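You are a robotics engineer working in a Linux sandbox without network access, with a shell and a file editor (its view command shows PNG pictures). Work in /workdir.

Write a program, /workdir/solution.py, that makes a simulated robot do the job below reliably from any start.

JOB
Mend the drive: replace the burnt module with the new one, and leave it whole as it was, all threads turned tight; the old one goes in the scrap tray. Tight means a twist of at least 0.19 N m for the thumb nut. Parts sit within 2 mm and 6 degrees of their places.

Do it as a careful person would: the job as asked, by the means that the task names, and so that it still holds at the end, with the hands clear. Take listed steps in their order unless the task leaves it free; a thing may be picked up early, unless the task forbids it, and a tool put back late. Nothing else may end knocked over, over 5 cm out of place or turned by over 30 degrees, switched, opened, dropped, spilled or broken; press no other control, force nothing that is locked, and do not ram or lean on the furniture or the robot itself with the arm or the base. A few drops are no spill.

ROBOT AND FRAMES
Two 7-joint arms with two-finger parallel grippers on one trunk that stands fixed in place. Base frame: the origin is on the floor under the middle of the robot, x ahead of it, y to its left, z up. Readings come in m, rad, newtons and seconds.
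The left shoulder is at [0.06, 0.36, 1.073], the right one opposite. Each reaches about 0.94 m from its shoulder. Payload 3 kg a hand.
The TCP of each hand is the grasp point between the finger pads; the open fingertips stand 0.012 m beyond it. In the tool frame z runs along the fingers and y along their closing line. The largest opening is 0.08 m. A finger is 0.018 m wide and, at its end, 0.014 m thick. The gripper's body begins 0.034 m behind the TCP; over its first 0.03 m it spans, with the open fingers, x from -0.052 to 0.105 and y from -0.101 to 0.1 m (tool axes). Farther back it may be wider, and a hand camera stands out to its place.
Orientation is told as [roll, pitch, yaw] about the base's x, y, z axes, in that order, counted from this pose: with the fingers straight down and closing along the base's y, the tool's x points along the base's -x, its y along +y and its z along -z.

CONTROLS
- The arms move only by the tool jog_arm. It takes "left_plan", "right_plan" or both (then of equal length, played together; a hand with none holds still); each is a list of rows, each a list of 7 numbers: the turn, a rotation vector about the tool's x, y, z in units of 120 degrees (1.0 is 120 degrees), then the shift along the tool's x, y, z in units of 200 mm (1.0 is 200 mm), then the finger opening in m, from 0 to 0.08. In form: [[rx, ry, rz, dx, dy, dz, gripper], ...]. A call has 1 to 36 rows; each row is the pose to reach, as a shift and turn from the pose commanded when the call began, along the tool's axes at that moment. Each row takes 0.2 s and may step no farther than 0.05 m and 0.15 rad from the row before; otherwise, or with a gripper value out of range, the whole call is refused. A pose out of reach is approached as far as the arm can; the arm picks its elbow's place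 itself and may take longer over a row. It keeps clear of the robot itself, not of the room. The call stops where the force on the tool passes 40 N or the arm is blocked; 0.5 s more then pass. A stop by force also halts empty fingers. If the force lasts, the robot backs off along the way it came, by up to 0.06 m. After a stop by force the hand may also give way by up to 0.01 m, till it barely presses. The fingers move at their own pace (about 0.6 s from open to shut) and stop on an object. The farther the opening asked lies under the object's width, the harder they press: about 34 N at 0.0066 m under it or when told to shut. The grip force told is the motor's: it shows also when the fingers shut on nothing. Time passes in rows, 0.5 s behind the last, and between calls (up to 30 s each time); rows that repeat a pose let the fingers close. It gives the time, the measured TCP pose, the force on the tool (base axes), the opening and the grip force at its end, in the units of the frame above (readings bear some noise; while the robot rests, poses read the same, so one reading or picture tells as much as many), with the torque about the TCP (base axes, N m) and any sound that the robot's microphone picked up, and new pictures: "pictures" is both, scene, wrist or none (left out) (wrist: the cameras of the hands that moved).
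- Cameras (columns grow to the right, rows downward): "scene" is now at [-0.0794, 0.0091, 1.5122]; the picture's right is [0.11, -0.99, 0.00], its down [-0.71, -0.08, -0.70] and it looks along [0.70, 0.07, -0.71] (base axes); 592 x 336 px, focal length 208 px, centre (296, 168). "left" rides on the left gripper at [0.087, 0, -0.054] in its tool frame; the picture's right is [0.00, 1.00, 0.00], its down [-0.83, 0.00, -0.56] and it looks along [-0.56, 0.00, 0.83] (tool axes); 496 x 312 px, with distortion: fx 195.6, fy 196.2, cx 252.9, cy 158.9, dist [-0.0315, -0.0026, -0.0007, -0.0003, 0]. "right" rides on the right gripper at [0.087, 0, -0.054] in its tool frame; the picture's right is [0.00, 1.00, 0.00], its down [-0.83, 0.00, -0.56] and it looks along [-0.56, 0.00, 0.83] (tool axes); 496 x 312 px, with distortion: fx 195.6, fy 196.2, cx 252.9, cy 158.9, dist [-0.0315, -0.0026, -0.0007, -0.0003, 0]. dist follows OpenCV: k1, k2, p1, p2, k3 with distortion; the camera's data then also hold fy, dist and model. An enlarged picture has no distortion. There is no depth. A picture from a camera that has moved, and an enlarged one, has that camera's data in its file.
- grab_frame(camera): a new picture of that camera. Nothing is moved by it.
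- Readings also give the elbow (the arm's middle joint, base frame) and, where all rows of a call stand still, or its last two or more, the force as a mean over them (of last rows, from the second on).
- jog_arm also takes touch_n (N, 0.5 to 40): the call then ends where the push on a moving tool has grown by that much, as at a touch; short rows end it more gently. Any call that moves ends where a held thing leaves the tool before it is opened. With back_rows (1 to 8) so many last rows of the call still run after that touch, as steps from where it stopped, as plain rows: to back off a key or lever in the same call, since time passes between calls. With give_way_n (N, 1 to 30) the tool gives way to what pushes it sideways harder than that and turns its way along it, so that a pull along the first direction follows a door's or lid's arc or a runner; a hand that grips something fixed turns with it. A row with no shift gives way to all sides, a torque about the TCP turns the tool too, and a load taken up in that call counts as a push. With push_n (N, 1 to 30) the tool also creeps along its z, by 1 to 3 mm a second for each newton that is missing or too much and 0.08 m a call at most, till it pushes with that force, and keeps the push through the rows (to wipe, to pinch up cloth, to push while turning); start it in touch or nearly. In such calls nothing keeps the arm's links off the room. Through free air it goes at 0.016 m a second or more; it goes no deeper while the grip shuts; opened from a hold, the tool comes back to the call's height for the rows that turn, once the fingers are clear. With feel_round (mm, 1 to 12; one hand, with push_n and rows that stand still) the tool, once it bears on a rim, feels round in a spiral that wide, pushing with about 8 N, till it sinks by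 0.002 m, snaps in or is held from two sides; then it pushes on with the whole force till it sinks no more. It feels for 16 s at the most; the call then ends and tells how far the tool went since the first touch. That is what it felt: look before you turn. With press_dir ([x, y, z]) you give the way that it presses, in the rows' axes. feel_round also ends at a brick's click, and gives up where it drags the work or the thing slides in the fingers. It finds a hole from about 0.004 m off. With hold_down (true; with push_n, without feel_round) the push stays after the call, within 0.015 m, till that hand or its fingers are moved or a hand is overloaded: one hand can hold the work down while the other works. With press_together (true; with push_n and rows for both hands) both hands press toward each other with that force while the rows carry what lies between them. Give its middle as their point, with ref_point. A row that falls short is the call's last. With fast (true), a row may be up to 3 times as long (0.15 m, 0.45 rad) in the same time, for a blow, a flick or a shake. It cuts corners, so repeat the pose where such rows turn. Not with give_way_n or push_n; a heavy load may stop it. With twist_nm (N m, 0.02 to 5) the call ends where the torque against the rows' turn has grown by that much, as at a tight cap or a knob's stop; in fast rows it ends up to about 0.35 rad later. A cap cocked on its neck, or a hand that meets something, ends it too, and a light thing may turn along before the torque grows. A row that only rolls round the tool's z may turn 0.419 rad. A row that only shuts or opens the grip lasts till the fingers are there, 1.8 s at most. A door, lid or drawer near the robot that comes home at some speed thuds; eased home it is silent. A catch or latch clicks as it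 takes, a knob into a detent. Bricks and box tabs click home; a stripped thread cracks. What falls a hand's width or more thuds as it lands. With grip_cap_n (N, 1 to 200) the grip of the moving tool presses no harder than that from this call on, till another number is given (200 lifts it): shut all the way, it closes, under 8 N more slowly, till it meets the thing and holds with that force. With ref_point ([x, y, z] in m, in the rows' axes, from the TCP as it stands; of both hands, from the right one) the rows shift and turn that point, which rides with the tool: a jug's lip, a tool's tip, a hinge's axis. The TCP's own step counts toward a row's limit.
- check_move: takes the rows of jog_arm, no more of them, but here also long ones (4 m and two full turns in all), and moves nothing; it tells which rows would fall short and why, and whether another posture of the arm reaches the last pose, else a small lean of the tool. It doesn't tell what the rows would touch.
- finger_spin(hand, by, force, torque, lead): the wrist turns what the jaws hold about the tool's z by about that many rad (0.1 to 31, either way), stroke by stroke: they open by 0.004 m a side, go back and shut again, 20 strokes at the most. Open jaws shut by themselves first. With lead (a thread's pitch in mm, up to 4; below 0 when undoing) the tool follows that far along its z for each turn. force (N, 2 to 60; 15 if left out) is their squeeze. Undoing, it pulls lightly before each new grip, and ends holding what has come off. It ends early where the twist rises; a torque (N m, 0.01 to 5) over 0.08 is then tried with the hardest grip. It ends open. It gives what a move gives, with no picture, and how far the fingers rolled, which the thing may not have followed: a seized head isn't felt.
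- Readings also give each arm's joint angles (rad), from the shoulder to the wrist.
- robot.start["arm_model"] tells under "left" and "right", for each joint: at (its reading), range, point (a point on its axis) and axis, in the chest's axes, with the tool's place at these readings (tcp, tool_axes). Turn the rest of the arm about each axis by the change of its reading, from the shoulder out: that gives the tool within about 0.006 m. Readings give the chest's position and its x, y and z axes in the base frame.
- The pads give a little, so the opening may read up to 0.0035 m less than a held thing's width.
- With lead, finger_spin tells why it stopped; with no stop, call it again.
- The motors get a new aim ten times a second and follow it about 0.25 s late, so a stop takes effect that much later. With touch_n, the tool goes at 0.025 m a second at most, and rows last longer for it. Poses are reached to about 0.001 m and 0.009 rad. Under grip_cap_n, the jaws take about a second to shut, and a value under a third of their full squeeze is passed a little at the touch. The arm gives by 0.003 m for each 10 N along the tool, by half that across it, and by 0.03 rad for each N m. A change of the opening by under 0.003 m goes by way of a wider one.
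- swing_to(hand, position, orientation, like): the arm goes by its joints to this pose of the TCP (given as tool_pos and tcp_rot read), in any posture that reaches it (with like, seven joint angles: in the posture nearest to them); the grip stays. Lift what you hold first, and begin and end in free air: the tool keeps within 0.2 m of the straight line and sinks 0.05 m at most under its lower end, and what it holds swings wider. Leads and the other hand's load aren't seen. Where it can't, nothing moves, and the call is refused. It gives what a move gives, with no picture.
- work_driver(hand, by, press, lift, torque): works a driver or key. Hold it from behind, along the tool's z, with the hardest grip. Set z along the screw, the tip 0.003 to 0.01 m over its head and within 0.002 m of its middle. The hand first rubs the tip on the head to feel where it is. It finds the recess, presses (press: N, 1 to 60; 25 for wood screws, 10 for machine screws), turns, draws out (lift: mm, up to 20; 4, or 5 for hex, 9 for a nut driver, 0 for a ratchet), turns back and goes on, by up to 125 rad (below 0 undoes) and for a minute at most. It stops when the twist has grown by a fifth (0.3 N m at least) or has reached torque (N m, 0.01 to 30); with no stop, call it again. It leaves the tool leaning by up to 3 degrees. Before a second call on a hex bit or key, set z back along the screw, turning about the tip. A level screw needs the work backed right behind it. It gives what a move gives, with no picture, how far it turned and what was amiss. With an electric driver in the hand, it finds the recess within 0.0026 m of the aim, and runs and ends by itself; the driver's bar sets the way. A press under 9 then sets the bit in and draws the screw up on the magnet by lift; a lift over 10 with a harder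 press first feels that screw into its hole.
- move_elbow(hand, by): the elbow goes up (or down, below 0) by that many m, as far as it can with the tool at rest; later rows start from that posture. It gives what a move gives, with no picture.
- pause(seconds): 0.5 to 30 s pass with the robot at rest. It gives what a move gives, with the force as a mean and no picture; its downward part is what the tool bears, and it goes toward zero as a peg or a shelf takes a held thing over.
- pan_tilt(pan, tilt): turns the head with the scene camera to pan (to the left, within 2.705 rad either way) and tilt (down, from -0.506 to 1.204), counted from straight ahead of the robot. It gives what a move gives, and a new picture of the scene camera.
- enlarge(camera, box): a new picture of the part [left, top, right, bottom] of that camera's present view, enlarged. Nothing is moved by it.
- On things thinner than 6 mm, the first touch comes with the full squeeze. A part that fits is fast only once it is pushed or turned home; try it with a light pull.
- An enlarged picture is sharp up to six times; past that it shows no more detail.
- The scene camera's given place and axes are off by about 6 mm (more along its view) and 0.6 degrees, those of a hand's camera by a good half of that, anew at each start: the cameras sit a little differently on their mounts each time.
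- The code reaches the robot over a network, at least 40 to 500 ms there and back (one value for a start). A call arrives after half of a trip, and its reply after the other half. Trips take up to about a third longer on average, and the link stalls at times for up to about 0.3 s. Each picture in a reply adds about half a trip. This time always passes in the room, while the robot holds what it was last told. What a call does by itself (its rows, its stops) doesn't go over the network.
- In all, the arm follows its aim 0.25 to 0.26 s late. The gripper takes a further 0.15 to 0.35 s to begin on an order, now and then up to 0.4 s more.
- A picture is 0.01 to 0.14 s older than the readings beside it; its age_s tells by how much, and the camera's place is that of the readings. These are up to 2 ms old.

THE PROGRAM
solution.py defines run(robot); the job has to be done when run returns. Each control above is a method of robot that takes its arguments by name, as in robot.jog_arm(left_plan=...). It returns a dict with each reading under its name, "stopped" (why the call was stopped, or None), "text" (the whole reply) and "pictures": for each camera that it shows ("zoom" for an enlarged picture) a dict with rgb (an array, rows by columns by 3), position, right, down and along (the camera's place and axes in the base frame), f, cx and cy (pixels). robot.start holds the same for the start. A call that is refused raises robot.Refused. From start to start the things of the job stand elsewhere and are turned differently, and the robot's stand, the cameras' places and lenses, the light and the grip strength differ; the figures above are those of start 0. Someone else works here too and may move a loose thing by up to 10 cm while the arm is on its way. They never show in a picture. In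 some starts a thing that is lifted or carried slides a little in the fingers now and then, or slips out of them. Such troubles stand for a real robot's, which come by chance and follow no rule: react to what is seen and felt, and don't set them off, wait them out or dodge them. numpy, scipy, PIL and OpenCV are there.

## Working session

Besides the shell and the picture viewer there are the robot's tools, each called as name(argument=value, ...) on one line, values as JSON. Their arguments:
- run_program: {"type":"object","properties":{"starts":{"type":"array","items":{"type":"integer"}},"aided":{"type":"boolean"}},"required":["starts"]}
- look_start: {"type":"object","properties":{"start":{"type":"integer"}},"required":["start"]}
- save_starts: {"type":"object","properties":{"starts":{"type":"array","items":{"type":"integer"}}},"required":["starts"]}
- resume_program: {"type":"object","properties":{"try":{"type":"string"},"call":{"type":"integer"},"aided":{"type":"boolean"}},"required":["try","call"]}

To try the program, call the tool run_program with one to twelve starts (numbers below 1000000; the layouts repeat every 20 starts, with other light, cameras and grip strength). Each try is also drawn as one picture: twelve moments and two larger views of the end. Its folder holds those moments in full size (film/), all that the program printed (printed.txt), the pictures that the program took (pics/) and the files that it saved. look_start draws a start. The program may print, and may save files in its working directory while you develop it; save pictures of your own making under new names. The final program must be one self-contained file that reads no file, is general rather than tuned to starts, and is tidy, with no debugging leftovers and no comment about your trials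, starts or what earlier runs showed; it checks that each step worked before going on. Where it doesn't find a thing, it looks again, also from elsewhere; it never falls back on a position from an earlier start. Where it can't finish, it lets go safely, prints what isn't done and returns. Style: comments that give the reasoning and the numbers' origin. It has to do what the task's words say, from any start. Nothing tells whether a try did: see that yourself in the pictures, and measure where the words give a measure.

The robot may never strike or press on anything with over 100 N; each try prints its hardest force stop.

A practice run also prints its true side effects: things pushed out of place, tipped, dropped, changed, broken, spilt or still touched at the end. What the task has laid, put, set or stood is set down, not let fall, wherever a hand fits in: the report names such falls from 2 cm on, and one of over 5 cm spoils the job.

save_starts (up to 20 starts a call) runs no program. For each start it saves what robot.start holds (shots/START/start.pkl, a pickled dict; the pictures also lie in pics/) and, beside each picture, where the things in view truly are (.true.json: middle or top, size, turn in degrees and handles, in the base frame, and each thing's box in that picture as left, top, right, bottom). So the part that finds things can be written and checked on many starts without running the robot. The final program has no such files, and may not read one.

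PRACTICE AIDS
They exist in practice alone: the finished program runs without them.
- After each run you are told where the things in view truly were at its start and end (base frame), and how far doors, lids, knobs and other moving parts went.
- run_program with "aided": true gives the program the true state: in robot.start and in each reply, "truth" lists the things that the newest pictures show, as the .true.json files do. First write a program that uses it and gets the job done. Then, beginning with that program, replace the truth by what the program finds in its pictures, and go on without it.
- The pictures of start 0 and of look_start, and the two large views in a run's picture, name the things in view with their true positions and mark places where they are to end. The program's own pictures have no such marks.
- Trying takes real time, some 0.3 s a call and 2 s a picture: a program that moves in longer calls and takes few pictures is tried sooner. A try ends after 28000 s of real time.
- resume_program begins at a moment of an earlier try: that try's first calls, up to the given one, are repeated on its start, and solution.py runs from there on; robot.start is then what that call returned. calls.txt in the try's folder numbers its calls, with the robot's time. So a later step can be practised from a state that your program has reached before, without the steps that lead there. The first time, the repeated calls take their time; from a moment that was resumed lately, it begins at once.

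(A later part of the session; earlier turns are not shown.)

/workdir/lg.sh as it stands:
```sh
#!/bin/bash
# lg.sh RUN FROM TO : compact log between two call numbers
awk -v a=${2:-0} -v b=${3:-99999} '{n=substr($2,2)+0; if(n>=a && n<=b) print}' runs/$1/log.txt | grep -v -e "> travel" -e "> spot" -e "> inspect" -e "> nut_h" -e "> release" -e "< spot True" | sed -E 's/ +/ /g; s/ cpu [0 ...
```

```bash
cd /workdir; ./lg.sh 036_start11 405 456 | cut -c1-170; echo; ./lg.sh 036_start15 385 430 | cut -c1-170 | grep -v "rz0.12\|rz0.05"
```

```text
776.1 #405 jog n12 rz4.71 d [0. 0. 0.7] g20.5 {'twist_nm': 0.12} -> [630.1 86.6 840.5] j7 -3.64 gap 23.6 F [0.3, 0.4, -0.2] Tz -0.03 
779.5 #406 jog n11 rz-3.93 d [-0. -0. -0.] g35.0 -> [630. 86. 842.] j7 0.27 gap 34.5 F [-0.5, 0.8, -0.1] Tz 0.0 
779.5 #407 match m136_407_drive 0.61 n1256 e14.5 (596.4 73.6 740.0 y-159.5 t0.0) ERR [0.4 -0.4 0.] y0.5 tilt 0
779.5 #407 match m137_407_second_nut 0.66 n87 e4.3 (630.3 86.2 824.7 y-137.1 t0.5) ERR [0.3 -0.8 0.2] y-20.1 tilt 0
779.5 #407 < nut_height 0.0016900584261356766 (630.2 86.1 824.7 y85.7 t0.0) ERR [0.2 -0.9 0.2] y-22.3 tilt 0
782.7 #408 jog n1 rz-0.00 d [0.2 0.1 1.2] g35.0 -> [630.2 86.2 840.1] j7 0.26 gap 34.5 F [-0.4, -0.7, 0.5] Tz 0.0 
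783.9 #409 jog n1 rz0.00 d [0. 0. 0.] g20.5 -> [629.7 86.4 840.1] j7 0.26 gap 23.7 F [-0.5, -0.5, 0.2] Tz -0.02 
786.7 #410 jog n12 rz4.71 d [0. 0. 0.7] g20.5 {'twist_nm': 0.12} -> [629.6 86.1 839.1] j7 -3.64 gap 23.6 F [-0.3, -3.0, -0.1] Tz -0.04 
790.0 #411 jog n11 rz-3.93 d [-0. -0. -0.] g35.0 -> [630.6 86.7 839.8] j7 0.26 gap 34.7 F [0.2, -0.2, -0.4] Tz -0.04 
790.0 #412 match m138_412_drive 0.60 n1264 e14.3 (595.7 73.4 740.0 y-159.7 t0.0) ERR [-0.3 -0.6 0.] y0.3 tilt 0
790.0 #412 match m139_412_second_nut 0.66 n92 e4.4 (629.7 85.8 823.9 y-137.3 t0.6) ERR [-0.3 -0.2 -0.6] y-20.3 tilt 0
790.0 #412 < nut_height 0.0009291796245368689 (629.6 85.8 823.9 y85.2 t0.0) ERR [-0.4 -0.2 -0.6] y22.2 tilt 0
792.2 #413 jog n1 rz-0.00 d [-0.3 -1.5 -0.5] g35.0 -> [629.5 85.1 839.6] j7 0.26 gap 34.7 F [0.9, -0.4, 0.2] Tz -0.01 
793.2 #414 jog n1 rz0.00 d [0. 0. 0.] g20.5 -> [630. 85.4 839.6] j7 0.26 gap 23.7 F [1.7, 1.8, 0.3] Tz 0.01 
796.3 #415 jog n12 rz4.71 d [0. 0. 0.7] g20.5 {'twist_nm': 0.12} -> [628.8 86.4 838.9] j7 -3.65 gap 23.7 F [4.2, -1.0, 0.3] Tz 0.01 
799.3 #416 jog n11 rz-3.93 d [-0. -0. -0.] g35.0 -> [628.2 86. 839.4] j7 0.27 gap 34.9 F [0.2, 0.8, 0.9] Tz -0.01 
799.3 #417 match m140_417_drive 0.63 n1254 e15.2 (595.1 72.9 740.0 y-159.9 t0.0) ERR [0.1 -0.1 0.] y0.1 tilt 0
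799.3 #417 match m141_417_second_nut 0.68 n92 e4.7 (629.1 85.3 823.5 y-137.5 t0.6) ERR [0.1 -0.8 -0.] y-19.5 tilt 0
799.3 #417 < nut_height 0.0004731720354490543 (629.0 85.2 823.5 y84.7 t0.0) ERR [0. -0.8 -0.] y-22.3 tilt 0
801.6 #418 jog n1 rz-0.00 d [-1. 0.6 0.2] g35.0 -> [629. 84.7 839.6] j7 0.26 gap 34.9 F [-0.9, 0.3, 0.3] Tz 0.0 
802.8 #419 jog n1 rz0.00 d [0. 0. 0.] g20.5 -> [629.3 84.8 839.5] j7 0.26 gap 23.8 F [0.8, -0.3, -0.9] Tz -0.01 
805.0 #420 jog n8 rz3.26 d [0. 0. 0.5] g20.5 {'twist_nm': 0.12} -> [628.5 86.1 838.9] j7 -2.98 gap 23.8 F [-4.2, 3.9, 0.1] Tz 0.01 
808.2 #421 jog n9 rz-3.14 d [-0. -0. -0.] g35.0 -> [629. 86. 838.8] j7 0.15 gap 34.7 F [-0.3, 0.6, 0.0] Tz -0.03 
808.2 #422 match m142_422_drive 0.63 n1259 e15.1 (595.2 72.8 740.0 y-160.0 t0.0) ERR [0.2 -0.2 0.] y0.0 tilt 0
808.2 #422 match m143_422_second_nut 0.59 n90 e3.7 (629.3 85.2 822.9 y-137.5 t0.3) ERR [0.3 -0.8 0.4] y-12.5 tilt 0
808.2 #422 < nut_height -0.00010192632546046632 (629.2 85.1 822.9 y123.2 t0.0) ERR [0.2 -0.9 0.4] y-21.8 tilt 0
808.2 #422 < turns 5.961
808.2 #422 > tighten second nut
810.9 #423 jog n1 rz0.00 d [0. 0. 0.] g20.5 -> [628.9 85.8 838.9] j7 0.14 gap 23.9 F [-3.6, 1.0, 0.6] Tz -0.01 
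811.9 #424 jog n1 rz0.00 d [0. 0. 0.] g0.0 -> [628.9 85.8 838.9] j7 0.14 gap 23.4 F [-0.7, 0.1, 0.1] Tz 0.02 
812.8 #425 jog n1 rz0.00 d [0. 0. 4.5] g0.0 -> [628.9 85.8 838.9] j7 0.14 gap 23.4 F [-5.1, 2.3, 8.2] Tz 0.0 
812.8 #425 > wring
813.6 #426 jog n1 rz0.05 d [0. 0. 0.] g0.0 -> [628.9 85.8 838.9] j7 0.10 gap 23.4 F [-5.6, 2.7, 8.9] Tz 0.05 
814.4 #427 jog n1 rz0.12 d [0. 0. 0.] g0.0 -> [629. 85.8 838.9] j7 -0.02 gap 23.4 F [-5.4, 3.2, 9.1] Tz 0.04 
815.2 #428 jog n1 rz0.12 d [0. 0. 0.] g0.0 -> [629. 85.8 838.9] j7 -0.13 gap 23.4 F [-2.9, 0.7, 9.3] Tz 0.04 
816.0 #429 jog n1 rz0.12 d [0. 0. 0.] g0.0 -> [629.1 85.9 838.9] j7 -0.26 gap 23.4 F [-4.7, 1.7, 7.9] Tz 0.02 
816.8 #430 jog n1 rz0.12 d [0. 0. 0.] g0.0 -> [629.1 85.8 838.9] j7 -0.38 gap 23.4 F [-2.6, 2.5, 8.8] Tz 0.12 
817.7 #431 jog n1 rz0.12 d [0. 0. 0.] g0.0 -> [629.1 85.8 838.9] j7 -0.49 gap 23.4 F [-5.7, 2.7, 8.3] Tz 0.18 
818.6 #432 jog n1 rz0.12 d [0. 0. 0.] g0.0 -> [629.2 85.7 838.9] j7 -0.61 gap 23.4 F [-5.6, 2.5, 8.2] Tz 0.23 
819.5 #433 jog n1 rz0.05 d [0. 0. 0.] g0.0 -> [629.2 85.7 838.9] j7 -0.66 gap 23.4 F [-2.6, 1.9, 7.2] Tz 0.23 
820.3 #434 jog n1 rz0.05 d [0. 0. 0.] g0.0 -> [629.2 85.7 838.8] j7 -0.71 gap 23.4 F [-5.0, 2.0, 8.4] Tz 0.29 
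821.1 #435 jog n1 rz0.05 d [0. 0. 0.] g0.0 -> [629.2 85.6 838.8] j7 -0.76 gap 23.4 F [-5.4, 3.5, 10.5] Tz 0.28 
821.9 #436 jog n1 rz0.05 d [0. 0. 0.] g0.0 -> [629.2 85.6 838.8] j7 -0.81 gap 23.4 F [-5.4, 2.5, 9.8] Tz 0.24 
822.9 #437 jog n1 rz0.05 d [0. 0. 0.] g0.0 -> [629.2 85.6 838.7] j7 -0.85 gap 23.4 F [-4.1, 3.1, 9.7] Tz 0.39 
823.7 #438 jog n1 rz0.05 d [0. 0. 0.] g0.0 -> [629.2 85.6 838.7] j7 -0.90 gap 23.4 F [-4.1, 2.0, 9.1] Tz 0.44 
824.5 #439 jog n1 rz0.05 d [0. 0. 0.] g0.0 -> [629.2 85.6 838.6] j7 -0.95 gap 23.4 F [-2.7, 0.1, 8.5] Tz 0.36 
825.3 #440 jog n1 rz0.05 d [0. 0. 0.] g0.0 -> [629.2 85.6 838.6] j7 -1.00 gap 23.6 F [-2.6, 1.9, 8.3] Tz 0.37 
826.1 #441 jog n1 rz0.05 d [0. 0. 0.] g0.0 -> [629.2 85.6 838.6] j7 -1.05 gap 23.6 F [-2.1, 1.8, 8.2] Tz 0.56 
826.9 #442 jog n1 rz0.00 d [-0. -0. -4.5] g0.0 -> [629.3 85.6 838.6] j7 -1.05 gap 23.6 F [-2.7, 0.0, 1.2] Tz 0.28 
829.0 #443 jog n1 rz0.00 d [0. 0. 0.] g35.0 -> [629.4 85.6 838.6] j7 -1.05 gap 35.4 F [0.4, 0.0, 0.3] Tz 0.04 
830.4 #444 jog n4 rz0.00 d [-0.1 -0.1 -30.] g35.0 -> [628.9 85.5 869.4] j7 -1.07 gap 35.4 F [-0.2, 0.2, 0.8] Tz 0.01 
830.4 #444 > tighten first nut
830.4 #444 > straddle first nut
835.8 #445 jog n24 rz2.80 d [-60.1 -39.4 -9.3] g60.0 -> [563.1 61.1 877.7] j7 -3.65 gap 60.4 F [0.8, 1.1, -0.2] Tz -0.01 
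836.8 #446 jog n1 rz0.06 d [1. 1.4 -1.2] g60.0 -> [563.2 61.1 877.5] j7 -3.64 gap 60.4 F [-0.6, 0.7, 0.3] Tz -0.01 
836.8 #447 match m144_447_drive 0.64 n1294 e15.8 (595.6 73.3 740.0 y-159.7 t0.0) ERR [0.6 0.3 0.] y0.3 tilt 0
836.8 #447 match m145_447_first_nut 0.61 n88 e3.9 (561.8 61.0 822.5 y-137.2 t0.3) ERR [-0.2 -0.1 -0.] y-7.2 tilt 0
836.8 #447 < nut_height -0.0005388483872827976 (561.8 61.0 822.5 y118.4 t0.0) ERR [-0.2 -0. -0.] y-21.6 tilt 0
839.5 #448 jog n1 rz0.06 d [0.1 1.5 23.3] g38.0 -> [563.3 61.9 876.5] j7 -3.64 gap 38.5 F [0.5, 1.0, -1.0] Tz 0.02 
839.5 #448 !! TROUBLE the arm was stopped: the pose is out of reach
839.5 #448 PRINT Trying again, as the arm was stopped: the pose is out of reach.
839.5 #448 > recover
840.7 #449 jog n1 rz0.00 d [0. 0. 0.] g48.5 -> [563.3 61.9 876.5] j7 -3.64 gap 48.4 F [-0.3, 0.5, 0.2] Tz -0.02 
842.1 #450 jog n4 rz-0.00 d [0. -0.1 -30.] g48.5 -> [564.5 61.9 906.2] j7 -3.65 gap 48.4 F [-0.4, -0.1, -0.6] Tz -0.05 
842.1 #450 > tighten first nut
842.1 #450 > straddle first nut
843.4 #451 jog n2 rz0.06 d [1.5 2.5 27.7] g60.0 -> [564.2 61.8 905.2] j7 -3.65 gap 60.5 F [-1.1, 0.2, -0.5] Tz 0.0 
843.4 #451 !! TROUBLE the arm was stopped: the pose is out of reach
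843.4 #451 PRINT Trying again, as the arm was stopped: the pose is out of reach.
843.4 #451 > recover
844.4 #452 jog n1 rz0.00 d [0. 0. 0.] g70.5 -> [564.2 61.8 905.2] j7 -3.65 gap 70.4 F [-0.2, -0.1, 0.0] Tz -0.02 
845.8 #453 jog n4 rz-0.00 d [0. -0.1 -30.] g70.5 -> [564.5 61.1 935.] j7 -3.65 gap 70.4 F [0.4, 0.3, 0.3] Tz 0.02 
845.8 #453 > tighten first nut
845.8 #453 > straddle first nut
847.2 #454 jog n3 rz0.06 d [0.7 2.7 56.5] g60.0 -> [561. 60.9 915.4] j7 -3.64 gap 60.5 F [-0.3, -0.1, 0.5] Tz 0.02 
847.2 #454 !! TROUBLE the arm was stopped: the pose is out of reach
847.2 #454 PRINT Trying again, as the arm was stopped: the pose is out of reach.
847.2 #454 > recover
848.5 #455 jog n1 rz0.00 d [0. 0. 0.] g70.5 -> [561. 60.9 915.4] j7 -3.64 gap 70.3 F [1.1, 0.3, -0.5] Tz 0.01 
849.9 #456 jog n4 rz-0.00 d [0. -0.1 -30.] g70.5 -> [562.2 60.7 946.4] j7 -3.64 gap 70.3 F [0.0, 0.3, -0.5] Tz 0.0 
849.9 #456 > tighten first nut
849.9 #456 > straddle first nut

829.8 #385 match m120_385_drive 0.60 n1258 e14.4 (577.2 7.6 740.0 y-147.0 t0.0) ERR [0.2 -0.4 0.] y0.0 tilt 0
829.8 #385 match m121_385_second_nut 0.64 n84 e4.0 (607.5 27.3 824.1 y-124.5 t0.2) ERR [0.5 0.3 -0.4] y-2.5 tilt 0
829.8 #385 < nut_height 0.0010542275648848243 (607.4 27.2 824.1 y80.3 t0.0) ERR [0.4 0.2 -0.4] y22.3 tilt 0
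833.2 #386 jog n1 rz0.00 d [0. 0. 0.] g20.5 -> [607.6 26.9 839.7] j7 0.27 gap 23.8 F [-0.1, -0.5, 0.3] Tz 0.0 
837.6 #387 jog n12 rz4.71 d [0. 0. 0.7] g20.5 {'twist_nm': 0.12} -> [607.7 27.3 839.] j7 -3.64 gap 23.8 F [-0.6, 3.1, 0.8] Tz -0.04 
841.0 #388 jog n11 rz-3.93 d [-0. -0. -0.] g35.0 -> [607.5 27. 839.8] j7 0.29 gap 34.6 F [-0.4, -0.2, -0.8] Tz -0.04 
841.0 #389 match m122_389_drive 0.64 n1254 e15.7 (577.3 7.4 740.0 y-147.1 t0.0) ERR [0.3 -0.6 0.] y-0.1 tilt 0
841.0 #389 match m123_389_second_nut 0.62 n90 e4.0 (607.7 27.1 823.5 y-124.5 t0.3) ERR [-0.3 0.1 -0.] y-2.5 tilt 0
841.0 #389 < nut_height 0.0004552377878330738 (607.6 27.0 823.5 y80.3 t0.0) ERR [-0.4 0. -0.] y22.3 tilt 0
844.3 #390 jog n1 rz0.00 d [0. 0. 0.] g20.5 -> [607.6 27. 840.] j7 0.28 gap 23.6 F [0.9, 0.2, 0.9] Tz 0.01 
847.1 #391 jog n9 rz3.28 d [0. 0. 0.5] g20.5 {'twist_nm': 0.12} -> [607.4 27. 839.8] j7 -0.97 gap 23.6 F [-0.5, -0.3, 0.9] Tz 0.06 STOP stopped in row 4 (left hand): the 
849.0 #392 jog n3 rz-0.79 d [-0. -0. -0.] g35.0 -> [607.4 26.9 838.9] j7 -0.18 gap 34.8 F [-0.7, -0.7, 1.2] Tz -0.03 
849.0 #393 match m124_393_drive 0.67 n1093 e15.7 (577.3 7.7 740.0 y-147.1 t0.0) ERR [0.3 -0.3 0.] y-0.1 tilt 0
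849.0 #393 match m125_393_second_nut 0.65 n88 e4.3 (607.6 27.4 823.3 y-124.6 t0.3) ERR [-0.3 0.4 -0.2] y-20.6 tilt 0
849.0 #393 < nut_height 0.0003177129419379421 (607.6 27.3 823.3 y-126.3 t0.0) ERR [-0.4 0.3 -0.2] y-22.3 tilt 0
849.0 #393 < turns 5.637
849.0 #393 > tighten second nut
852.4 #394 jog n1 rz0.00 d [0. 0. 0.] g20.5 -> [607.5 27. 839.] j7 -0.19 gap 23.7 F [-0.2, -0.7, 0.4] Tz -0.04 
854.0 #395 jog n1 rz0.00 d [0. 0. 0.] g0.0 -> [607.5 27. 839.] j7 -0.19 gap 23.4 F [0.0, 0.4, 0.3] Tz -0.04 
855.1 #396 jog n1 rz0.00 d [0. 0. 4.5] g0.0 -> [607.5 27. 839.] j7 -0.19 gap 23.4 F [-2.2, 2.2, 9.1] Tz -0.04 
855.1 #396 > wring
881.1 #419 jog n1 rz0.00 d [-0. -0. -4.5] g0.0 -> [607.5 27. 838.4] j7 -2.53 gap 23.7 F [-0.9, -2.1, 0.4] Tz 0.33 
882.6 #420 jog n1 rz0.00 d [0. 0. 0.] g35.0 -> [607.7 27. 839.4] j7 -2.55 gap 34.4 F [0.2, 0.0, 0.0] Tz 0.02 
884.3 #421 jog n4 rz0.00 d [0.2 -0.1 -30.] g35.0 -> [607.9 27. 869.1] j7 -2.55 gap 34.4 F [-0.9, 0.0, -0.3] Tz 0.01 
884.3 #421 > tighten first nut
884.3 #421 > straddle first nut
887.6 #422 jog n12 rz1.25 d [-25.4 67.4 -10.6] g60.0 -> [547.8 -11. 880.1] j7 -3.64 gap 59.5 F [0.9, 0.2, -0.3] Tz 0.0 
887.6 #423 match m126_423_drive 0.66 n1284 e16.4 (577.7 8.1 740.0 y-147.3 t0.0) ERR [0.7 0.1 0.] y-0.3 tilt 0
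887.6 #423 match m127_423_first_nut 0.74 n88 e5.1 (547.2 -11.3 822.5 y-124.7 t0.4) ERR [0.2 0.7 -0.] y6.3 tilt 0
887.6 #423 < nut_height -0.0005060954090519987 (547.4 -11.3 822.5 y161.6 t0.0) ERR [0.4 0.7 -0.] y-22.4 tilt 0
891.2 #424 jog n1 rz0.01 d [0.5 0.2 25.8] g38.0 -> [548.8 -10.2 871.3] j7 -3.65 gap 37.6 F [0.1, -0.3, 0.3] Tz 0.0 
891.2 #424 !! TROUBLE the arm was stopped: the pose is out of reach
891.2 #424 PRINT Trying again, as the arm was stopped: the pose is out of reach.
891.2 #424 > recover
892.7 #425 jog n1 rz0.00 d [0. 0. 0.] g47.6 -> [548.8 -10.5 871.3] j7 -3.65 gap 47.7 F [-0.3, 0.3, 0.1] Tz -0.01 
894.5 #426 jog n4 rz-0.00 d [0. 0.1 -30.] g47.6 -> [548.6 -9. 900.8] j7 -3.65 gap 47.7 F [-0.7, -0.3, -0.6] Tz -0.01 
894.5 #426 > tighten first nut
894.5 #426 > straddle first nut
896.1 #427 jog n2 rz0.01 d [2.5 0.4 22.3] g60.0 -> [547.2 -11.5 887.] j7 -3.64 gap 59.5 F [-0.2, 0.1, 0.4] Tz -0.01 
896.1 #428 match m128_428_drive 0.68 n1282 e17.1 (577.7 8.0 740.0 y-147.3 t0.0) ERR [0.7 -0. 0.] y-0.3 tilt 0
896.1 #428 match m129_428_first_nut 0.73 n88 e5.0 (547.3 -11.4 822.3 y-124.7 t0.4) ERR [0.2 0.6 -0.2] y6.3 tilt 0
896.1 #428 < nut_height -0.000656567182747092 (547.4 -11.5 822.3 y161.6 t0.0) ERR [0.4 0.5 -0.2] y-22.4 tilt 0
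899.7 #429 jog n1 rz0.01 d [0.2 -0.3 32.8] g38.0 -> [548.3 -9.6 875.6] j7 -3.64 gap 37.7 F [0.0, 0.6, -0.4] Tz 0.05 
899.7 #429 !! TROUBLE the arm was stopped: the pose is out of reach
899.7 #429 PRINT Trying again, as the arm was stopped: the pose is out of reach.
899.7 #429 > recover
901.0 #430 jog n1 rz0.00 d [0. 0. 0.] g47.7 -> [548.3 -9.6 875.6] j7 -3.64 gap 47.6 F [1.2, -0.2, -0.2] Tz 0.01 
```

```bash
cd /workdir; cat runs/036_start15/printed.txt | tail -30; ./lg.sh 036_start15 150 335 | grep -v "^[0-9.]* #[0-9]* jog n[0-9]* rz-\?0.0" | cut -c1-170 | head -150
```

```text
Trying again, as the arm was stopped: the pose is out of reach.
Trying again, as the arm was stopped: the pose is out of reach.
Trying again, as the arm was stopped: the pose is out of reach.
Trying again, as the arm was stopped: the pose is out of reach.
Trying again, as the arm was stopped: the pose is out of reach.
Trying again, as the arm was stopped: the pose is out of reach.
Trying again, as the arm was stopped: the pose is out of reach.
Stopped, as the arm was stopped: the pose is out of reach. Not done: tighten the first nut; slide the drive back; check the drive
392.5 #155 > lift
396.3 #158 match m047_158_burnt_module 0.77 n140 e6.8 (546.1 54.5 777.6 y-145.1 t0.3) ERR [0.1 0.5 0.6] y-0.1 tilt 0
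396.3 #158 < held True burnt module tool off grip [-0.3 -0.2 0.2] [-0.1 0. 0.] ERR [0.1 0.5 0.6] y-0.1 tilt 0
401.8 #159 jog n18 rz-0.32 d [-209.6 -151.7 56.4] g0.0 -> [536.6 -196.2 803.2] j7 0.43 gap 38.8 F [0.4, -0.5, 0.5] Tz -0.03 
401.8 #160 match m048_160_scrap_tray 0.61 n216 e6.0 (550.3 -207.7 740.0 y69.5 t0.0) ERR [0.3 0.3 0.5] y0.5 tilt 0
401.8 #161 match m049_161_burnt_module 0.83 n161 e7.9 (550.8 -205.9 784.5 y-126.2 t0.1) ERR [-0.2 0.1 0.5] y-0.2 tilt 0
401.8 #161 < held True burnt module tool off grip [-0.4 -0.2 0.2] [-0.1 -0.2 0.1] ERR [-0.2 0.1 0.5] y-0.2 tilt 0
401.8 #161 > set_down scrap tray
412.9 #167 match m050_167_burnt_module 0.69 n201 e6.9 (550.4 -206.9 744.0 y-125.2 t0.0) ERR [0.4 0.1 0.] y-0.2 tilt 0
412.9 #167 > fit new module
412.9 #167 > pick new module
417.6 #168 jog n15 rz-1.56 d [106.8 19.7 2.1] g80.0 -> [475.6 -127.8 814.3] j7 1.71 gap 79.6 F [0.7, 0.4, -0.1] Tz 0.02 
417.6 #169 match m051_169_new_module 0.78 n193 e8.1 (471.5 -130.7 748.0 y-39.3 t0.0) ERR [0.5 0.3 0.] y-0.3 tilt 0
417.6 #169 > take new module
426.1 #174 > lift
427.8 #176 match m052_176_new_module 0.81 n139 e7.2 (471.0 -130.2 764.8 y-39.7 t0.2) ERR [-0. -0.2 -0.2] y0.3 tilt 0
427.8 #176 < held True new module tool off grip [0.6 -0.2 0.7] [0. -0.1 -0.2] ERR [-0. -0.2 -0.2] y0.3 tilt 0
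433.6 #177 jog n20 rz1.76 d [-208.3 76.5 49.2] g0.0 -> [537.1 68.6 795.2] j7 -0.34 gap 38.8 F [-0.4, 0.4, -0.6] Tz 0.0 
433.6 #178 match m053_178_new_module 0.77 n159 e7.2 (547.7 53.8 777.6 y-144.5 t0.4) ERR [0.7 -0.2 0.6] y0.5 tilt 0
433.6 #178 < held True new module tool off grip [0.9 -0.2 0.5] [0.1 -0.1 -0.3] ERR [0.7 -0.2 0.6] y0.5 tilt 0
436.2 #179 > line_up
436.2 #180 match m054_180_new_module 0.77 n158 e7.2 (576.2 12.0 773.6 y-145.5 t0.5) ERR [1.2 -1. 0.6] y0.5 tilt 1
436.2 #180 < held True new module tool off grip [1.8 -0.2 -0.] [0.1 -0. -0.2] ERR [1.2 -1. 0.6] y0.5 tilt 1
436.2 #181 match m055_181_drive 0.48 n567 e6.6 (581.8 4.9 740.0 y-145.2 t0.0) ERR [0.8 -0.1 0.] y-0.2 tilt 0
448.8 #188 > check_seated new module
450.9 #190 match m056_190_drive 0.71 n1134 e17.1 (581.6 5.6 740.0 y-145.1 t0.0) ERR [0.6 0.6 0.] y-0.1 tilt 0
450.9 #190 match m057_190_new_module 0.75 n213 e8.0 (581.8 5.9 760.0 y-144.8 t0.0) ERR [-0.2 0.9 0.] y0.2 tilt 0
450.9 #190 > fit heat sink
450.9 #190 > pick heat sink
456.5 #191 jog n15 rz-1.57 d [-80.9 125. 68.5] g80.0 -> [731. 10.5 815.2] j7 1.07 gap 80.0 F [-0.5, 0.7, 0.5] Tz -0.01 
456.5 #192 match m058_192_heat_sink 0.53 n409 e6.7 (730.4 10.7 740.0 y-145.1 t0.0) ERR [-0.6 -0.3 0.] y-0.1 tilt 0
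456.5 #192 > take heat sink
469.8 #201 > lift
471.5 #203 match m059_203_heat_sink 0.65 n411 e9.2 (729.1 10.7 757.4 y-145.2 t0.6) ERR [-0.8 -0.2 0.4] y-0.2 tilt 0
471.5 #203 < held True heat sink tool off grip [0.9 -0.2 -0.3] [-0. -1. 0.] ERR [-0.8 -0.2 0.4] y-0.2 tilt 0
475.5 #204 > line_up
475.5 #205 match m060_205_heat_sink 0.68 n389 e9.5 (582.7 6.5 849.3 y-145.2 t0.6) ERR [-0.4 0.4 0.3] y-0.2 tilt 1
475.5 #205 < held True heat sink tool off grip [0.9 -0.2 -0.5] [0. -0.3 0.] ERR [-0.4 0.4 0.3] y-0.2 tilt 1
475.5 #206 match m061_206_drive 0.68 n801 e13.7 (581.3 5.8 740.0 y-145.0 t0.0) ERR [0.3 0.8 0.] y-0.0 tilt 0
490.1 #212 > check_seated heat sink
491.8 #214 match m062_214_drive 0.64 n1127 e14.9 (581.2 6.1 740.0 y-145.0 t0.0) ERR [0.2 1.1 0.] y0.0 tilt 0
491.8 #214 match m063_214_heat_sink 0.61 n390 e8.1 (581.0 6.1 774.0 y-144.8 t0.0) ERR [0. 0.1 0.] y0.2 tilt 0
491.8 #214 > fit fan
491.8 #214 > pick fan
496.1 #215 jog n8 rz0.79 d [-39.6 -120.2 77.8] g80.0 -> [681.9 -70.8 804.2] j7 0.48 gap 79.6 F [0.4, -0.5, 0.0] Tz -0.03 
496.1 #216 match m064_216_fan 0.80 n382 e11.6 (680.7 -69.7 740.0 y169.8 t0.0) ERR [0.7 0.3 0.5] y-0.2 tilt 0
496.1 #216 > take fan
509.6 #225 > lift
511.2 #227 match m065_227_fan 0.75 n372 e10.6 (681.9 -68.6 756.4 y169.8 t0.5) ERR [0.9 0.4 -0.1] y-0.2 tilt 0
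511.2 #227 < held True fan tool off grip [0.7 -0.2 0.8] [0.1 0.2 -0.] ERR [0.9 0.4 -0.1] y-0.2 tilt 0
515.4 #228 jog n11 rz-0.79 d [111.5 55. -93.8] g0.0 -> [580.7 4. 864.6] j7 1.19 gap 49.1 F [0.1, -0.1, -0.8] Tz 0.03 
515.4 #228 > line_up
515.4 #229 match m066_229_fan 0.73 n363 e10.1 (581.2 4.7 850.4 y-145.1 t0.5) ERR [0.2 0.7 -0.1] y-0.1 tilt 1
515.4 #229 < held True fan tool off grip [0.8 -0.3 0.6] [0.2 0.2 0.1] ERR [0.2 0.7 -0.1] y-0.1 tilt 1
515.4 #230 match m067_230_drive 0.67 n800 e13.3 (581.3 5.8 740.0 y-145.0 t0.0) ERR [0.3 0.8 0.] y-0.0 tilt 0
530.6 #238 > check_seated fan
532.1 #240 match m068_240_drive 0.65 n1064 e14.7 (581.0 6.1 740.0 y-145.0 t0.0) ERR [0. 1.1 0.] y-0.0 tilt 0
532.1 #240 match m069_240_fan 0.70 n367 e9.6 (580.8 5.9 798.0 y-145.0 t0.0) ERR [-0.2 0.9 0.5] y-0.0 tilt 0
532.1 #240 > fit finger guard
532.1 #240 > pick finger guard
536.2 #242 match m070_242_finger_guard 0.81 n493 e13.6 (659.0 149.8 740.0 y-145.2 t0.0) ERR [0. 0.8 0.] y-0.2 tilt 0
536.2 #242 > take finger guard
546.3 #248 > lift
548.0 #250 match m071_250_finger_guard 0.75 n468 e12.0 (658.8 150.3 758.6 y-145.0 t0.4) ERR [0.8 0.3 -0.4] y-0.0 tilt 0
548.0 #250 < held True finger guard tool off grip [0.2 -0.2 -0.1] [0.1 0.2 0.1] ERR [0.8 0.3 -0.4] y-0.0 tilt 0
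552.1 #251 > line_up
552.1 #252 match m072_252_finger_guard 0.73 n468 e11.4 (581.1 7.1 847.3 y-145.0 t0.3) ERR [0.1 0.1 0.3] y0.0 tilt 0
552.1 #252 < held True finger guard tool off grip [0.1 -0.2 -0.1] [0.2 0.2 0.1] ERR [0.1 0.1 0.3] y0.0 tilt 0
552.1 #253 match m073_253_drive 0.68 n788 e13.4 (581.1 6.0 740.0 y-145.0 t0.0) ERR [0.1 1. 0.] y-0.0 tilt 0
564.8 #259 > check_seated finger guard
566.1 #261 match m074_261_drive 0.74 n1205 e18.9 (581.3 6.0 740.0 y-145.0 t0.0) ERR [0.3 1. 0.] y-0.0 tilt 0
566.1 #261 match m075_261_finger_guard 0.81 n488 e13.5 (581.2 6.0 813.0 y-145.1 t0.0) ERR [0.2 1. 0.] y-0.1 tilt 0
566.1 #261 > screw_on first nut
566.1 #261 > start_nut first nut
566.1 #261 > pick first nut
570.2 #262 jog n6 rz-0.39 d [36.1 -117.1 78.5] g80.0 -> [618.6 -110.3 803.8] j7 1.66 gap 80.1 F [-0.1, 1.0, 0.5] Tz 0.03 
570.2 #263 match m076_263_first_nut 0.71 n87 e4.8 (619.2 -109.5 740.0 y57.2 t0.0) ERR [0.2 0.5 0.5] y22.2 tilt 0
570.2 #263 > take first nut
582.8 #271 > lift
584.5 #273 match m077_273_first_nut 0.68 n72 e4.1 (619.5 -109.5 756.6 y57.2 t0.5) ERR [0.4 0.5 0.1] y22.2 tilt 0
584.5 #273 < held True first nut tool off grip [0.3 -0.2 -0.3] [0. 0.3 -0.] ERR [0.4 0.5 0.1] y22.2 tilt 0
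588.6 #274 jog n12 rz0.11 d [-43.4 108.2 -92.9] g0.0 -> [552.1 -14.7 866.5] j7 1.50 gap 23.4 F [-0.2, -0.2, 0.3] Tz -0.02 
588.6 #274 > line_up
588.6 #275 match m078_275_first_nut 0.65 n73 e3.8 (552.3 -14.0 850.1 y51.3 t0.5) ERR [0.3 0.9 -0.4] y22.3 tilt 1
588.6 #275 < held True first nut tool off grip [0.4 -0.2 -0.4] [0. 0.4 -0.] ERR [0.3 0.9 -0.4] y22.3 tilt 1
588.6 #276 match m079_276_drive 0.70 n967 e15.5 (581.4 6.2 740.0 y-145.0 t0.0) ERR [0.4 1.2 0.] y0.0 tilt 0
600.1 #280 jog n16 rz4.71 d [0. 0. 0.] g0.0 {'push_n': 4, 'ref_point': [-0.0005, 0.0, 0.0]} -> [551.3 -14.8 844.] j7 -2.74 gap 23.4 F [-3.2, 1.3, 2.9] Tz -0.05 
604.3 #281 jog n13 rz-4.71 d [-0. -0. -0.] g35.0 {'ref_point': [-0.0005, 0.0, 0.0]} -> [552.2 -14.8 842.] j7 1.51 gap 35.6 F [0.1, 0.1, -0.3] Tz 0.0 
604.3 #281 < turns 0.75
604.3 #282 match m080_282_drive 0.64 n1011 e14.0 (581.7 6.6 740.0 y-145.2 t0.0) ERR [0.7 1.6 0.] y-0.2 tilt 0
604.3 #282 match m081_282_first_nut 0.53 n88 e3.1 (552.2 -14.1 828.1 y-122.7 t0.3) ERR [0.2 0.8 -0.4] y-16.7 tilt 0
604.3 #282 < nut_height 0.005063901575559471 (552.1 -14.1 828.1 y140.7 t0.0) ERR [0.1 0.9 -0.4] y21.7 tilt 0
611.9 #285 jog n12 rz4.71 d [0. 0. 0.7] g20.5 {'twist_nm': 0.12} -> [550.8 -14.3 843.1] j7 -2.74 gap 23.6 F [-3.0, -2.1, 0.3] Tz -0.05 
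615.4 #286 jog n11 rz-3.93 d [-0. -0. -0.] g35.0 -> [552.4 -13.6 843.9] j7 0.80 gap 34.9 F [0.1, 0.6, -0.2] Tz 0.0 
615.4 #287 match m082_287_drive 0.66 n976 e14.4 (580.7 6.6 740.0 y-145.7 t0.0) ERR [0.7 0.6 0.] y0.3 tilt 0
615.4 #287 match m083_287_first_nut 0.60 n85 e3.7 (551.0 -13.7 827.1 y-123.2 t0.1) ERR [-0. 0.3 -0.4] y-17.2 tilt 0
615.4 #287 < nut_height 0.004146391065878552 (551.0 -13.6 827.1 y140.3 t0.0) ERR [0. 0.4 -0.4] y21.3 tilt 0
623.1 #290 jog n12 rz4.71 d [0. 0. 0.7] g20.5 {'twist_nm': 0.12} -> [549.7 -13.3 842.3] j7 -3.45 gap 23.6 F [-3.3, 0.2, 0.1] Tz -0.02 
626.6 #291 jog n11 rz-3.93 d [-0. -0. -0.] g35.0 -> [551.2 -14. 842.9] j7 0.09 gap 34.7 F [0.4, -0.2, -0.7] Tz 0.04 
626.6 #292 match m084_292_drive 0.61 n1107 e13.6 (580.1 6.7 740.0 y-146.3 t0.0) ERR [0.1 0.7 0.] y-0.3 tilt 0
626.6 #292 match m085_292_first_nut 0.59 n88 e3.7 (550.0 -13.6 826.8 y-123.8 t0.3) ERR [0. 0.5 0.3] y-16.8 tilt 0
626.6 #292 < nut_height 0.0037638641761787994 (550.1 -13.5 826.8 y95.4 t0.0) ERR [0.1 0.5 0.3] y22.4 tilt 0
635.7 #295 jog n12 rz4.71 d [0. 0. 0.7] g20.5 {'twist_nm': 0.12} -> [548.3 -15.1 841.3] j7 -3.64 gap 23.7 F [-5.0, -2.1, -1.0] Tz 0.01 
639.9 #296 jog n9 rz-3.14 d [-0. -0. -0.] g35.0 -> [550. -13.5 841.1] j7 -0.51 gap 34.8 F [0.0, -1.3, 0.7] Tz -0.01 
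639.9 #297 match m086_297_drive 0.72 n1152 e17.5 (578.6 6.1 740.0 y-147.0 t0.0) ERR [-0.4 0.1 0.] y-0.0 tilt 0
639.9 #297 match m087_297_first_nut 0.66 n88 e4.3 (548.3 -13.4 826.5 y-124.5 t0.4) ERR [0.3 0.6 1.] y6.5 tilt 0
639.9 #297 < nut_height 0.00352582224031206 (548.4 -13.4 826.5 y71.2 t0.0) ERR [0.4 0.6 1.] y22.2 tilt 0
647.3 #300 jog n12 rz4.71 d [0. 0. 0.7] g20.5 {'twist_nm': 0.12} -> [548.6 -13.9 842.2] j7 -3.65 gap 23.8 F [-0.1, 0.5, 0.3] Tz 0.08 
650.2 #301 jog n9 rz-3.14 d [-0. -0. -0.] g35.0 -> [548.8 -13.8 842.3] j7 -0.50 gap 34.7 F [-0.3, 0.0, -0.3] Tz -0.01 
650.2 #302 match m088_302_drive 0.68 n1148 e16.4 (578.8 6.2 740.0 y-147.0 t0.0) ERR [-0.2 0.2 0.] y-0.0 tilt 0
650.2 #302 match m089_302_first_nut 0.70 n88 e4.7 (548.6 -13.4 825.5 y-124.5 t0.5) ERR [0.5 0.6 0.] y6.5 tilt 0
650.2 #302 < nut_height 0.002533066019885899 (548.7 -13.5 825.5 y72.2 t0.0) ERR [0.7 0.5 0.] y-21.8 tilt 0
656.3 #304 jog n12 rz4.71 d [0. 0. 0.7] g20.5 {'twist_nm': 0.12} -> [548.4 -14.2 842.] j7 -3.65 gap 23.7 F [-3.7, -0.2, 1.1] Tz 0.05 
659.2 #305 jog n9 rz-3.14 d [-0. -0. -0.] g35.0 -> [549.1 -14.8 840.9] j7 -0.51 gap 34.8 F [-0.5, 0.6, -0.4] Tz 0.02 
659.2 #306 match m090_306_drive 0.72 n1143 e17.5 (578.7 5.9 740.0 y-147.0 t0.0) ERR [-0.3 -0.1 0.] y-0.0 tilt 0
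659.2 #306 match m091_306_first_nut 0.69 n91 e4.6 (548.5 -13.7 825.3 y-124.5 t0.4) ERR [0.5 0.3 0.8] y6.5 tilt 0
659.2 #306 < nut_height 0.002260530558562568 (548.6 -13.7 825.3 y72.0 t0.0) ERR [0.6 0.3 0.8] y-22.0 tilt 0
666.5 #309 jog n12 rz4.71 d [0. 0. 0.7] g20.5 {'twist_nm': 0.12} -> [548.2 -14.1 841.2] j7 -3.65 gap 23.5 F [-3.1, -3.8, -0.1] Tz -0.05 
670.1 #310 jog n9 rz-3.14 d [-0. -0. -0.] g35.0 -> [549. -13.8 841.5] j7 -0.53 gap 34.6 F [0.1, -0.1, -0.9] Tz -0.02 
670.1 #311 match m092_311_drive 0.71 n1155 e17.3 (578.6 5.9 740.0 y-147.2 t0.0) ERR [0.6 -0.1 0.] y-0.2 tilt 0
670.1 #311 match m093_311_first_nut 0.70 n91 e4.7 (548.3 -13.7 824.7 y-124.7 t0.4) ERR [0.2 0.3 0.2] y6.3 tilt 0
670.1 #311 < nut_height 0.0016829400915570059 (548.4 -13.7 824.7 y71.8 t0.0) ERR [0.4 0.3 0.2] y-22.2 tilt 0
677.6 #314 jog n12 rz4.71 d [0. 0. 0.7] g20.5 {'twist_nm': 0.12} -> [547.1 -13. 840.5] j7 -3.65 gap 23.8 F [-0.4, -0.5, -0.6] Tz -0.01 
680.6 #315 jog n9 rz-3.14 d [-0. -0. -0.] g35.0 -> [547.5 -14. 840.2] j7 -0.51 gap 34.6 F [-0.5, -0.4, -1.1] Tz -0.03 
680.6 #316 match m094_316_drive 0.72 n1127 e17.3 (577.9 6.6 740.0 y-148.0 t0.0) ERR [-0.1 0.6 0.] y0.0 tilt 0
680.6 #316 match m095_316_first_nut 0.68 n90 e4.6 (547.4 -12.5 824.3 y-125.4 t0.3) ERR [0.4 0.5 0.8] y5.6 tilt 0
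680.6 #316 < nut_height 0.0012793380740181437 (547.5 -12.5 824.3 y71.2 t0.0) ERR [0.5 0.5 0.8] y22.2 tilt 0
688.2 #319 jog n12 rz4.71 d [0. 0. 0.7] g20.5 {'twist_nm': 0.12} -> [546.7 -12.5 839.7] j7 -3.65 gap 23.7 F [-3.1, -0.7, -0.1] Tz 0.03 
691.7 #320 jog n9 rz-3.14 d [-0. -0. -0.] g35.0 -> [547.7 -11.5 839.8] j7 -0.52 gap 34.8 F [-0.6, 0.0, 0.6] Tz 0.02 
691.7 #321 match m096_321_drive 0.69 n1141 e16.4 (577.5 7.1 740.0 y-148.3 t0.0) ERR [-0.5 1.1 0.] y-0.3 tilt 0
691.7 #321 match m097_321_first_nut 0.68 n90 e4.6 (546.8 -11.9 823.6 y-125.8 t0.3) ERR [-0.2 0.1 0.1] y5.2 tilt 0
691.7 #321 < nut_height 0.000619753858012051 (546.9 -11.9 823.6 y71.5 t0.0) ERR [-0.1 0.1 0.1] y22.5 tilt 0
699.5 #324 jog n12 rz4.71 d [0. 0. 0.7] g20.5 {'twist_nm': 0.12} -> [546.6 -12.7 838.7] j7 -3.65 gap 23.8 F [-1.6, 3.5, -0.6] Tz -0.02 
702.5 #325 jog n9 rz-3.14 d [-0. -0. -0.] g35.0 -> [547.3 -13.2 839.2] j7 -0.51 gap 34.7 F [-0.7, 0.7, 0.0] Tz 0.04 
702.5 #326 match m098_326_drive 0.69 n1107 e16.4 (577.1 6.6 740.0 y-148.2 t0.0) ERR [0.1 0.6 0.] y-0.2 tilt 0
702.5 #326 match m099_326_first_nut 0.69 n88 e4.6 (546.6 -12.3 823.2 y-125.7 t0.3) ERR [-0.5 0.6 0.7] y5.3 tilt 0
702.5 #326 < nut_height 0.00020533300496028417 (546.6 -12.3 823.2 y71.8 t0.0) ERR [-0.4 0.7 0.7] y-22.2 tilt 0
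707.8 #328 jog n9 rz3.57 d [0. 0. 0.6] g20.5 {'twist_nm': 0.12} -> [546.6 -13.2 838.9] j7 -2.10 gap 23.6 F [-0.1, 0.6, 0.3] Tz -0.01 STOP stopped in row 5 (left hand): th
710.1 #329 jog n5 rz-1.57 d [-0. -0. -0.] g35.0 -> [546.8 -13. 839.7] j7 -0.52 gap 34.4 F [-0.4, -0.1, -0.6] Tz -0.01 
710.1 #330 match m100_330_drive 0.64 n1128 e14.6 (577.3 6.2 740.0 y-148.1 t0.0) ERR [0.3 0.2 0.] y-0.1 tilt 0
710.1 #330 match m101_330_first_nut 0.67 n87 e4.4 (546.7 -12.6 823.2 y-125.5 t0.4) ERR [-0.3 0.4 0.7] y6.5 tilt 0
710.1 #330 < nut_height 0.00022215078875098548 (546.8 -12.6 823.2 y160.7 t0.0) ERR [-0.2 0.4 0.7] y-22.3 tilt 0
710.1 #330 < turns 5.646
710.1 #330 > screw_on second nut
710.1 #330 > start_nut second nut
710.1 #330 > pick second nut
715.2 #331 jog n11 rz-0.53 d [137.5 114.4 36.] g80.0 -> [700.3 80.1 803.7] j7 -0.39 gap 80.1 F [0.5, -0.2, 0.1] Tz -0.04 
715.2 #332 match m102_332_second_nut 0.69 n85 e4.5 (699.7 79.9 740.0 y56.2 t0.0) ERR [-0.3 0.9 0.5] y22.2 tilt 0
715.2 #332 > take second nut
718.9 #333 jog n10 rz-0.79 d [-0.4 -0.6 19.6] g38.5 -> [699.6 78.6 783.7] j7 0.39 gap 37.9 F [-0.1, 0.0, -0.2] Tz 0.02 
```

```bash
cd /workdir; grep -h "twist_nm.*STOP" runs/03[3-6]*/log.txt | sed -E 's/ +/ /g' | cut -c1-260; ./lg.sh 036_start0 342 400 | grep -e "rz[1-9]" -e nut_height -e turns| cut -c1-170
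```

```text
 711.5 #379 jog n9 rz3.41 d [0. 0. 0.5] g20.5 {'twist_nm': 0.12} -> [796.5 128.2 838.7] j7 1.59 gap 23.5 F [-1.0, -1.4, -0.6] Tz 0.11 STOP stopped in row 2 (left hand): the torque grew by the amount asked; the 
 707.8 #328 jog n9 rz3.57 d [0. 0. 0.6] g20.5 {'twist_nm': 0.12} -> [546.6 -13.2 838.9] j7 -2.10 gap 23.6 F [-0.1, 0.6, 0.3] Tz -0.01 STOP stopped in row 5 (left hand): the torque grew by the amount asked; the 
 847.1 #391 jog n9 rz3.28 d [0. 0. 0.5] g20.5 {'twist_nm': 0.12} -> [607.4 27. 839.8] j7 -0.97 gap 23.6 F [-0.5, -0.3, 0.9] Tz 0.06 STOP stopped in row 4 (left hand): the torque grew by the amount asked; the 
636.5 #342 < turns 0.751
636.5 #343 < nut_height 0.005397672949017385 (798.2 126.1 828.4 y160.6 t0.0) ERR [-0.8 0.1 -0.1] y-22.4 tilt 0
642.9 #346 jog n12 rz4.71 d [0. 0. 0.7] g20.5 {'twist_nm': 0.12} -> [798.6 125.9 842.9] j7 -2.81 gap 23.6 F [-0.1, -0.5, 0.6] Tz 0.02 
646.5 #348 < nut_height 0.004735357691117881 (797.9 126.1 827.7 y160.9 t0.0) ERR [-0.1 0.1 0.2] y-22.1 tilt 0
652.3 #350 jog n12 rz4.71 d [0. 0. 0.7] g20.5 {'twist_nm': 0.12} -> [797.7 126.4 842.4] j7 -2.81 gap 23.7 F [-1.9, 1.2, 0.4] Tz -0.04 
655.9 #352 < nut_height 0.003856993579177681 (797.7 126.7 826.9 y160.8 t0.0) ERR [-0.3 0.7 0.4] y-22.2 tilt 0
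662.6 #355 jog n12 rz4.71 d [0. 0. 0.7] g20.5 {'twist_nm': 0.12} -> [798.1 126.4 842.2] j7 -2.81 gap 23.8 F [-0.6, 1.2, 0.1] Tz 0.02 
666.3 #357 < nut_height 0.0036545095987323695 (798.1 127.0 826.7 y160.5 t0.0) ERR [0.1 0. 1.2] y-22.5 tilt 0
671.9 #359 jog n12 rz4.71 d [0. 0. 0.7] g20.5 {'twist_nm': 0.12} -> [798. 126.7 841.6] j7 -2.81 gap 23.8 F [-0.1, 0.9, -0.2] Tz -0.04 
675.6 #361 < nut_height 0.0024213912440823604 (797.4 127.0 825.4 y160.9 t0.0) ERR [-0.6 -0. -0.1] y-22.1 tilt 0
682.4 #364 jog n12 rz4.71 d [0. 0. 0.7] g20.5 {'twist_nm': 0.12} -> [797.4 127.4 840.2] j7 -2.80 gap 23.9 F [-0.9, 0.9, 0.6] Tz -0.02 
686.0 #366 < nut_height 0.00176115218410422 (797.0 127.5 824.8 y161.4 t0.0) ERR [-0. -0.5 0.3] y22.4 tilt 0
692.5 #369 jog n12 rz4.71 d [0. 0. 0.7] g20.5 {'twist_nm': 0.12} -> [796. 128.6 839.4] j7 -2.80 gap 23.6 F [-5.7, 3.5, 0.4] Tz -0.03 
696.6 #371 < nut_height 0.0009547698460492526 (796.4 128.5 824.0 y161.1 t0.0) ERR [-0.6 0.5 0.5] y-21.9 tilt 0
703.1 #374 jog n12 rz4.71 d [0. 0. 0.7] g20.5 {'twist_nm': 0.12} -> [797.3 128.6 839.1] j7 -2.81 gap 23.9 F [3.0, -0.8, -1.0] Tz -0.02 
707.1 #376 < nut_height 0.00019013301908243907 (796.4 128.7 823.2 y160.7 t0.0) ERR [-0.6 -0.3 0.7] y-22.3 tilt 0
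711.5 #379 jog n9 rz3.41 d [0. 0. 0.5] g20.5 {'twist_nm': 0.12} -> [796.5 128.2 838.7] j7 1.59 gap 23.5 F [-1.0, -1.4, -0.6] Tz 0.11 STOP stopped in row 2 (left hand): th
712.9 #381 < nut_height 0.00016434099141804381 (796.0 129.0 823.2 y59.6 t0.0) ERR [-1. -0. 0.7] y-22.4 tilt 0
712.9 #381 < turns 5.447
731.2 #398 < nut_height -0.0005288689157304516 (743.0 81.4 822.5 y-95.7 t0.0) ERR [0. 0.4 -0.] y22.3 tilt 0
```

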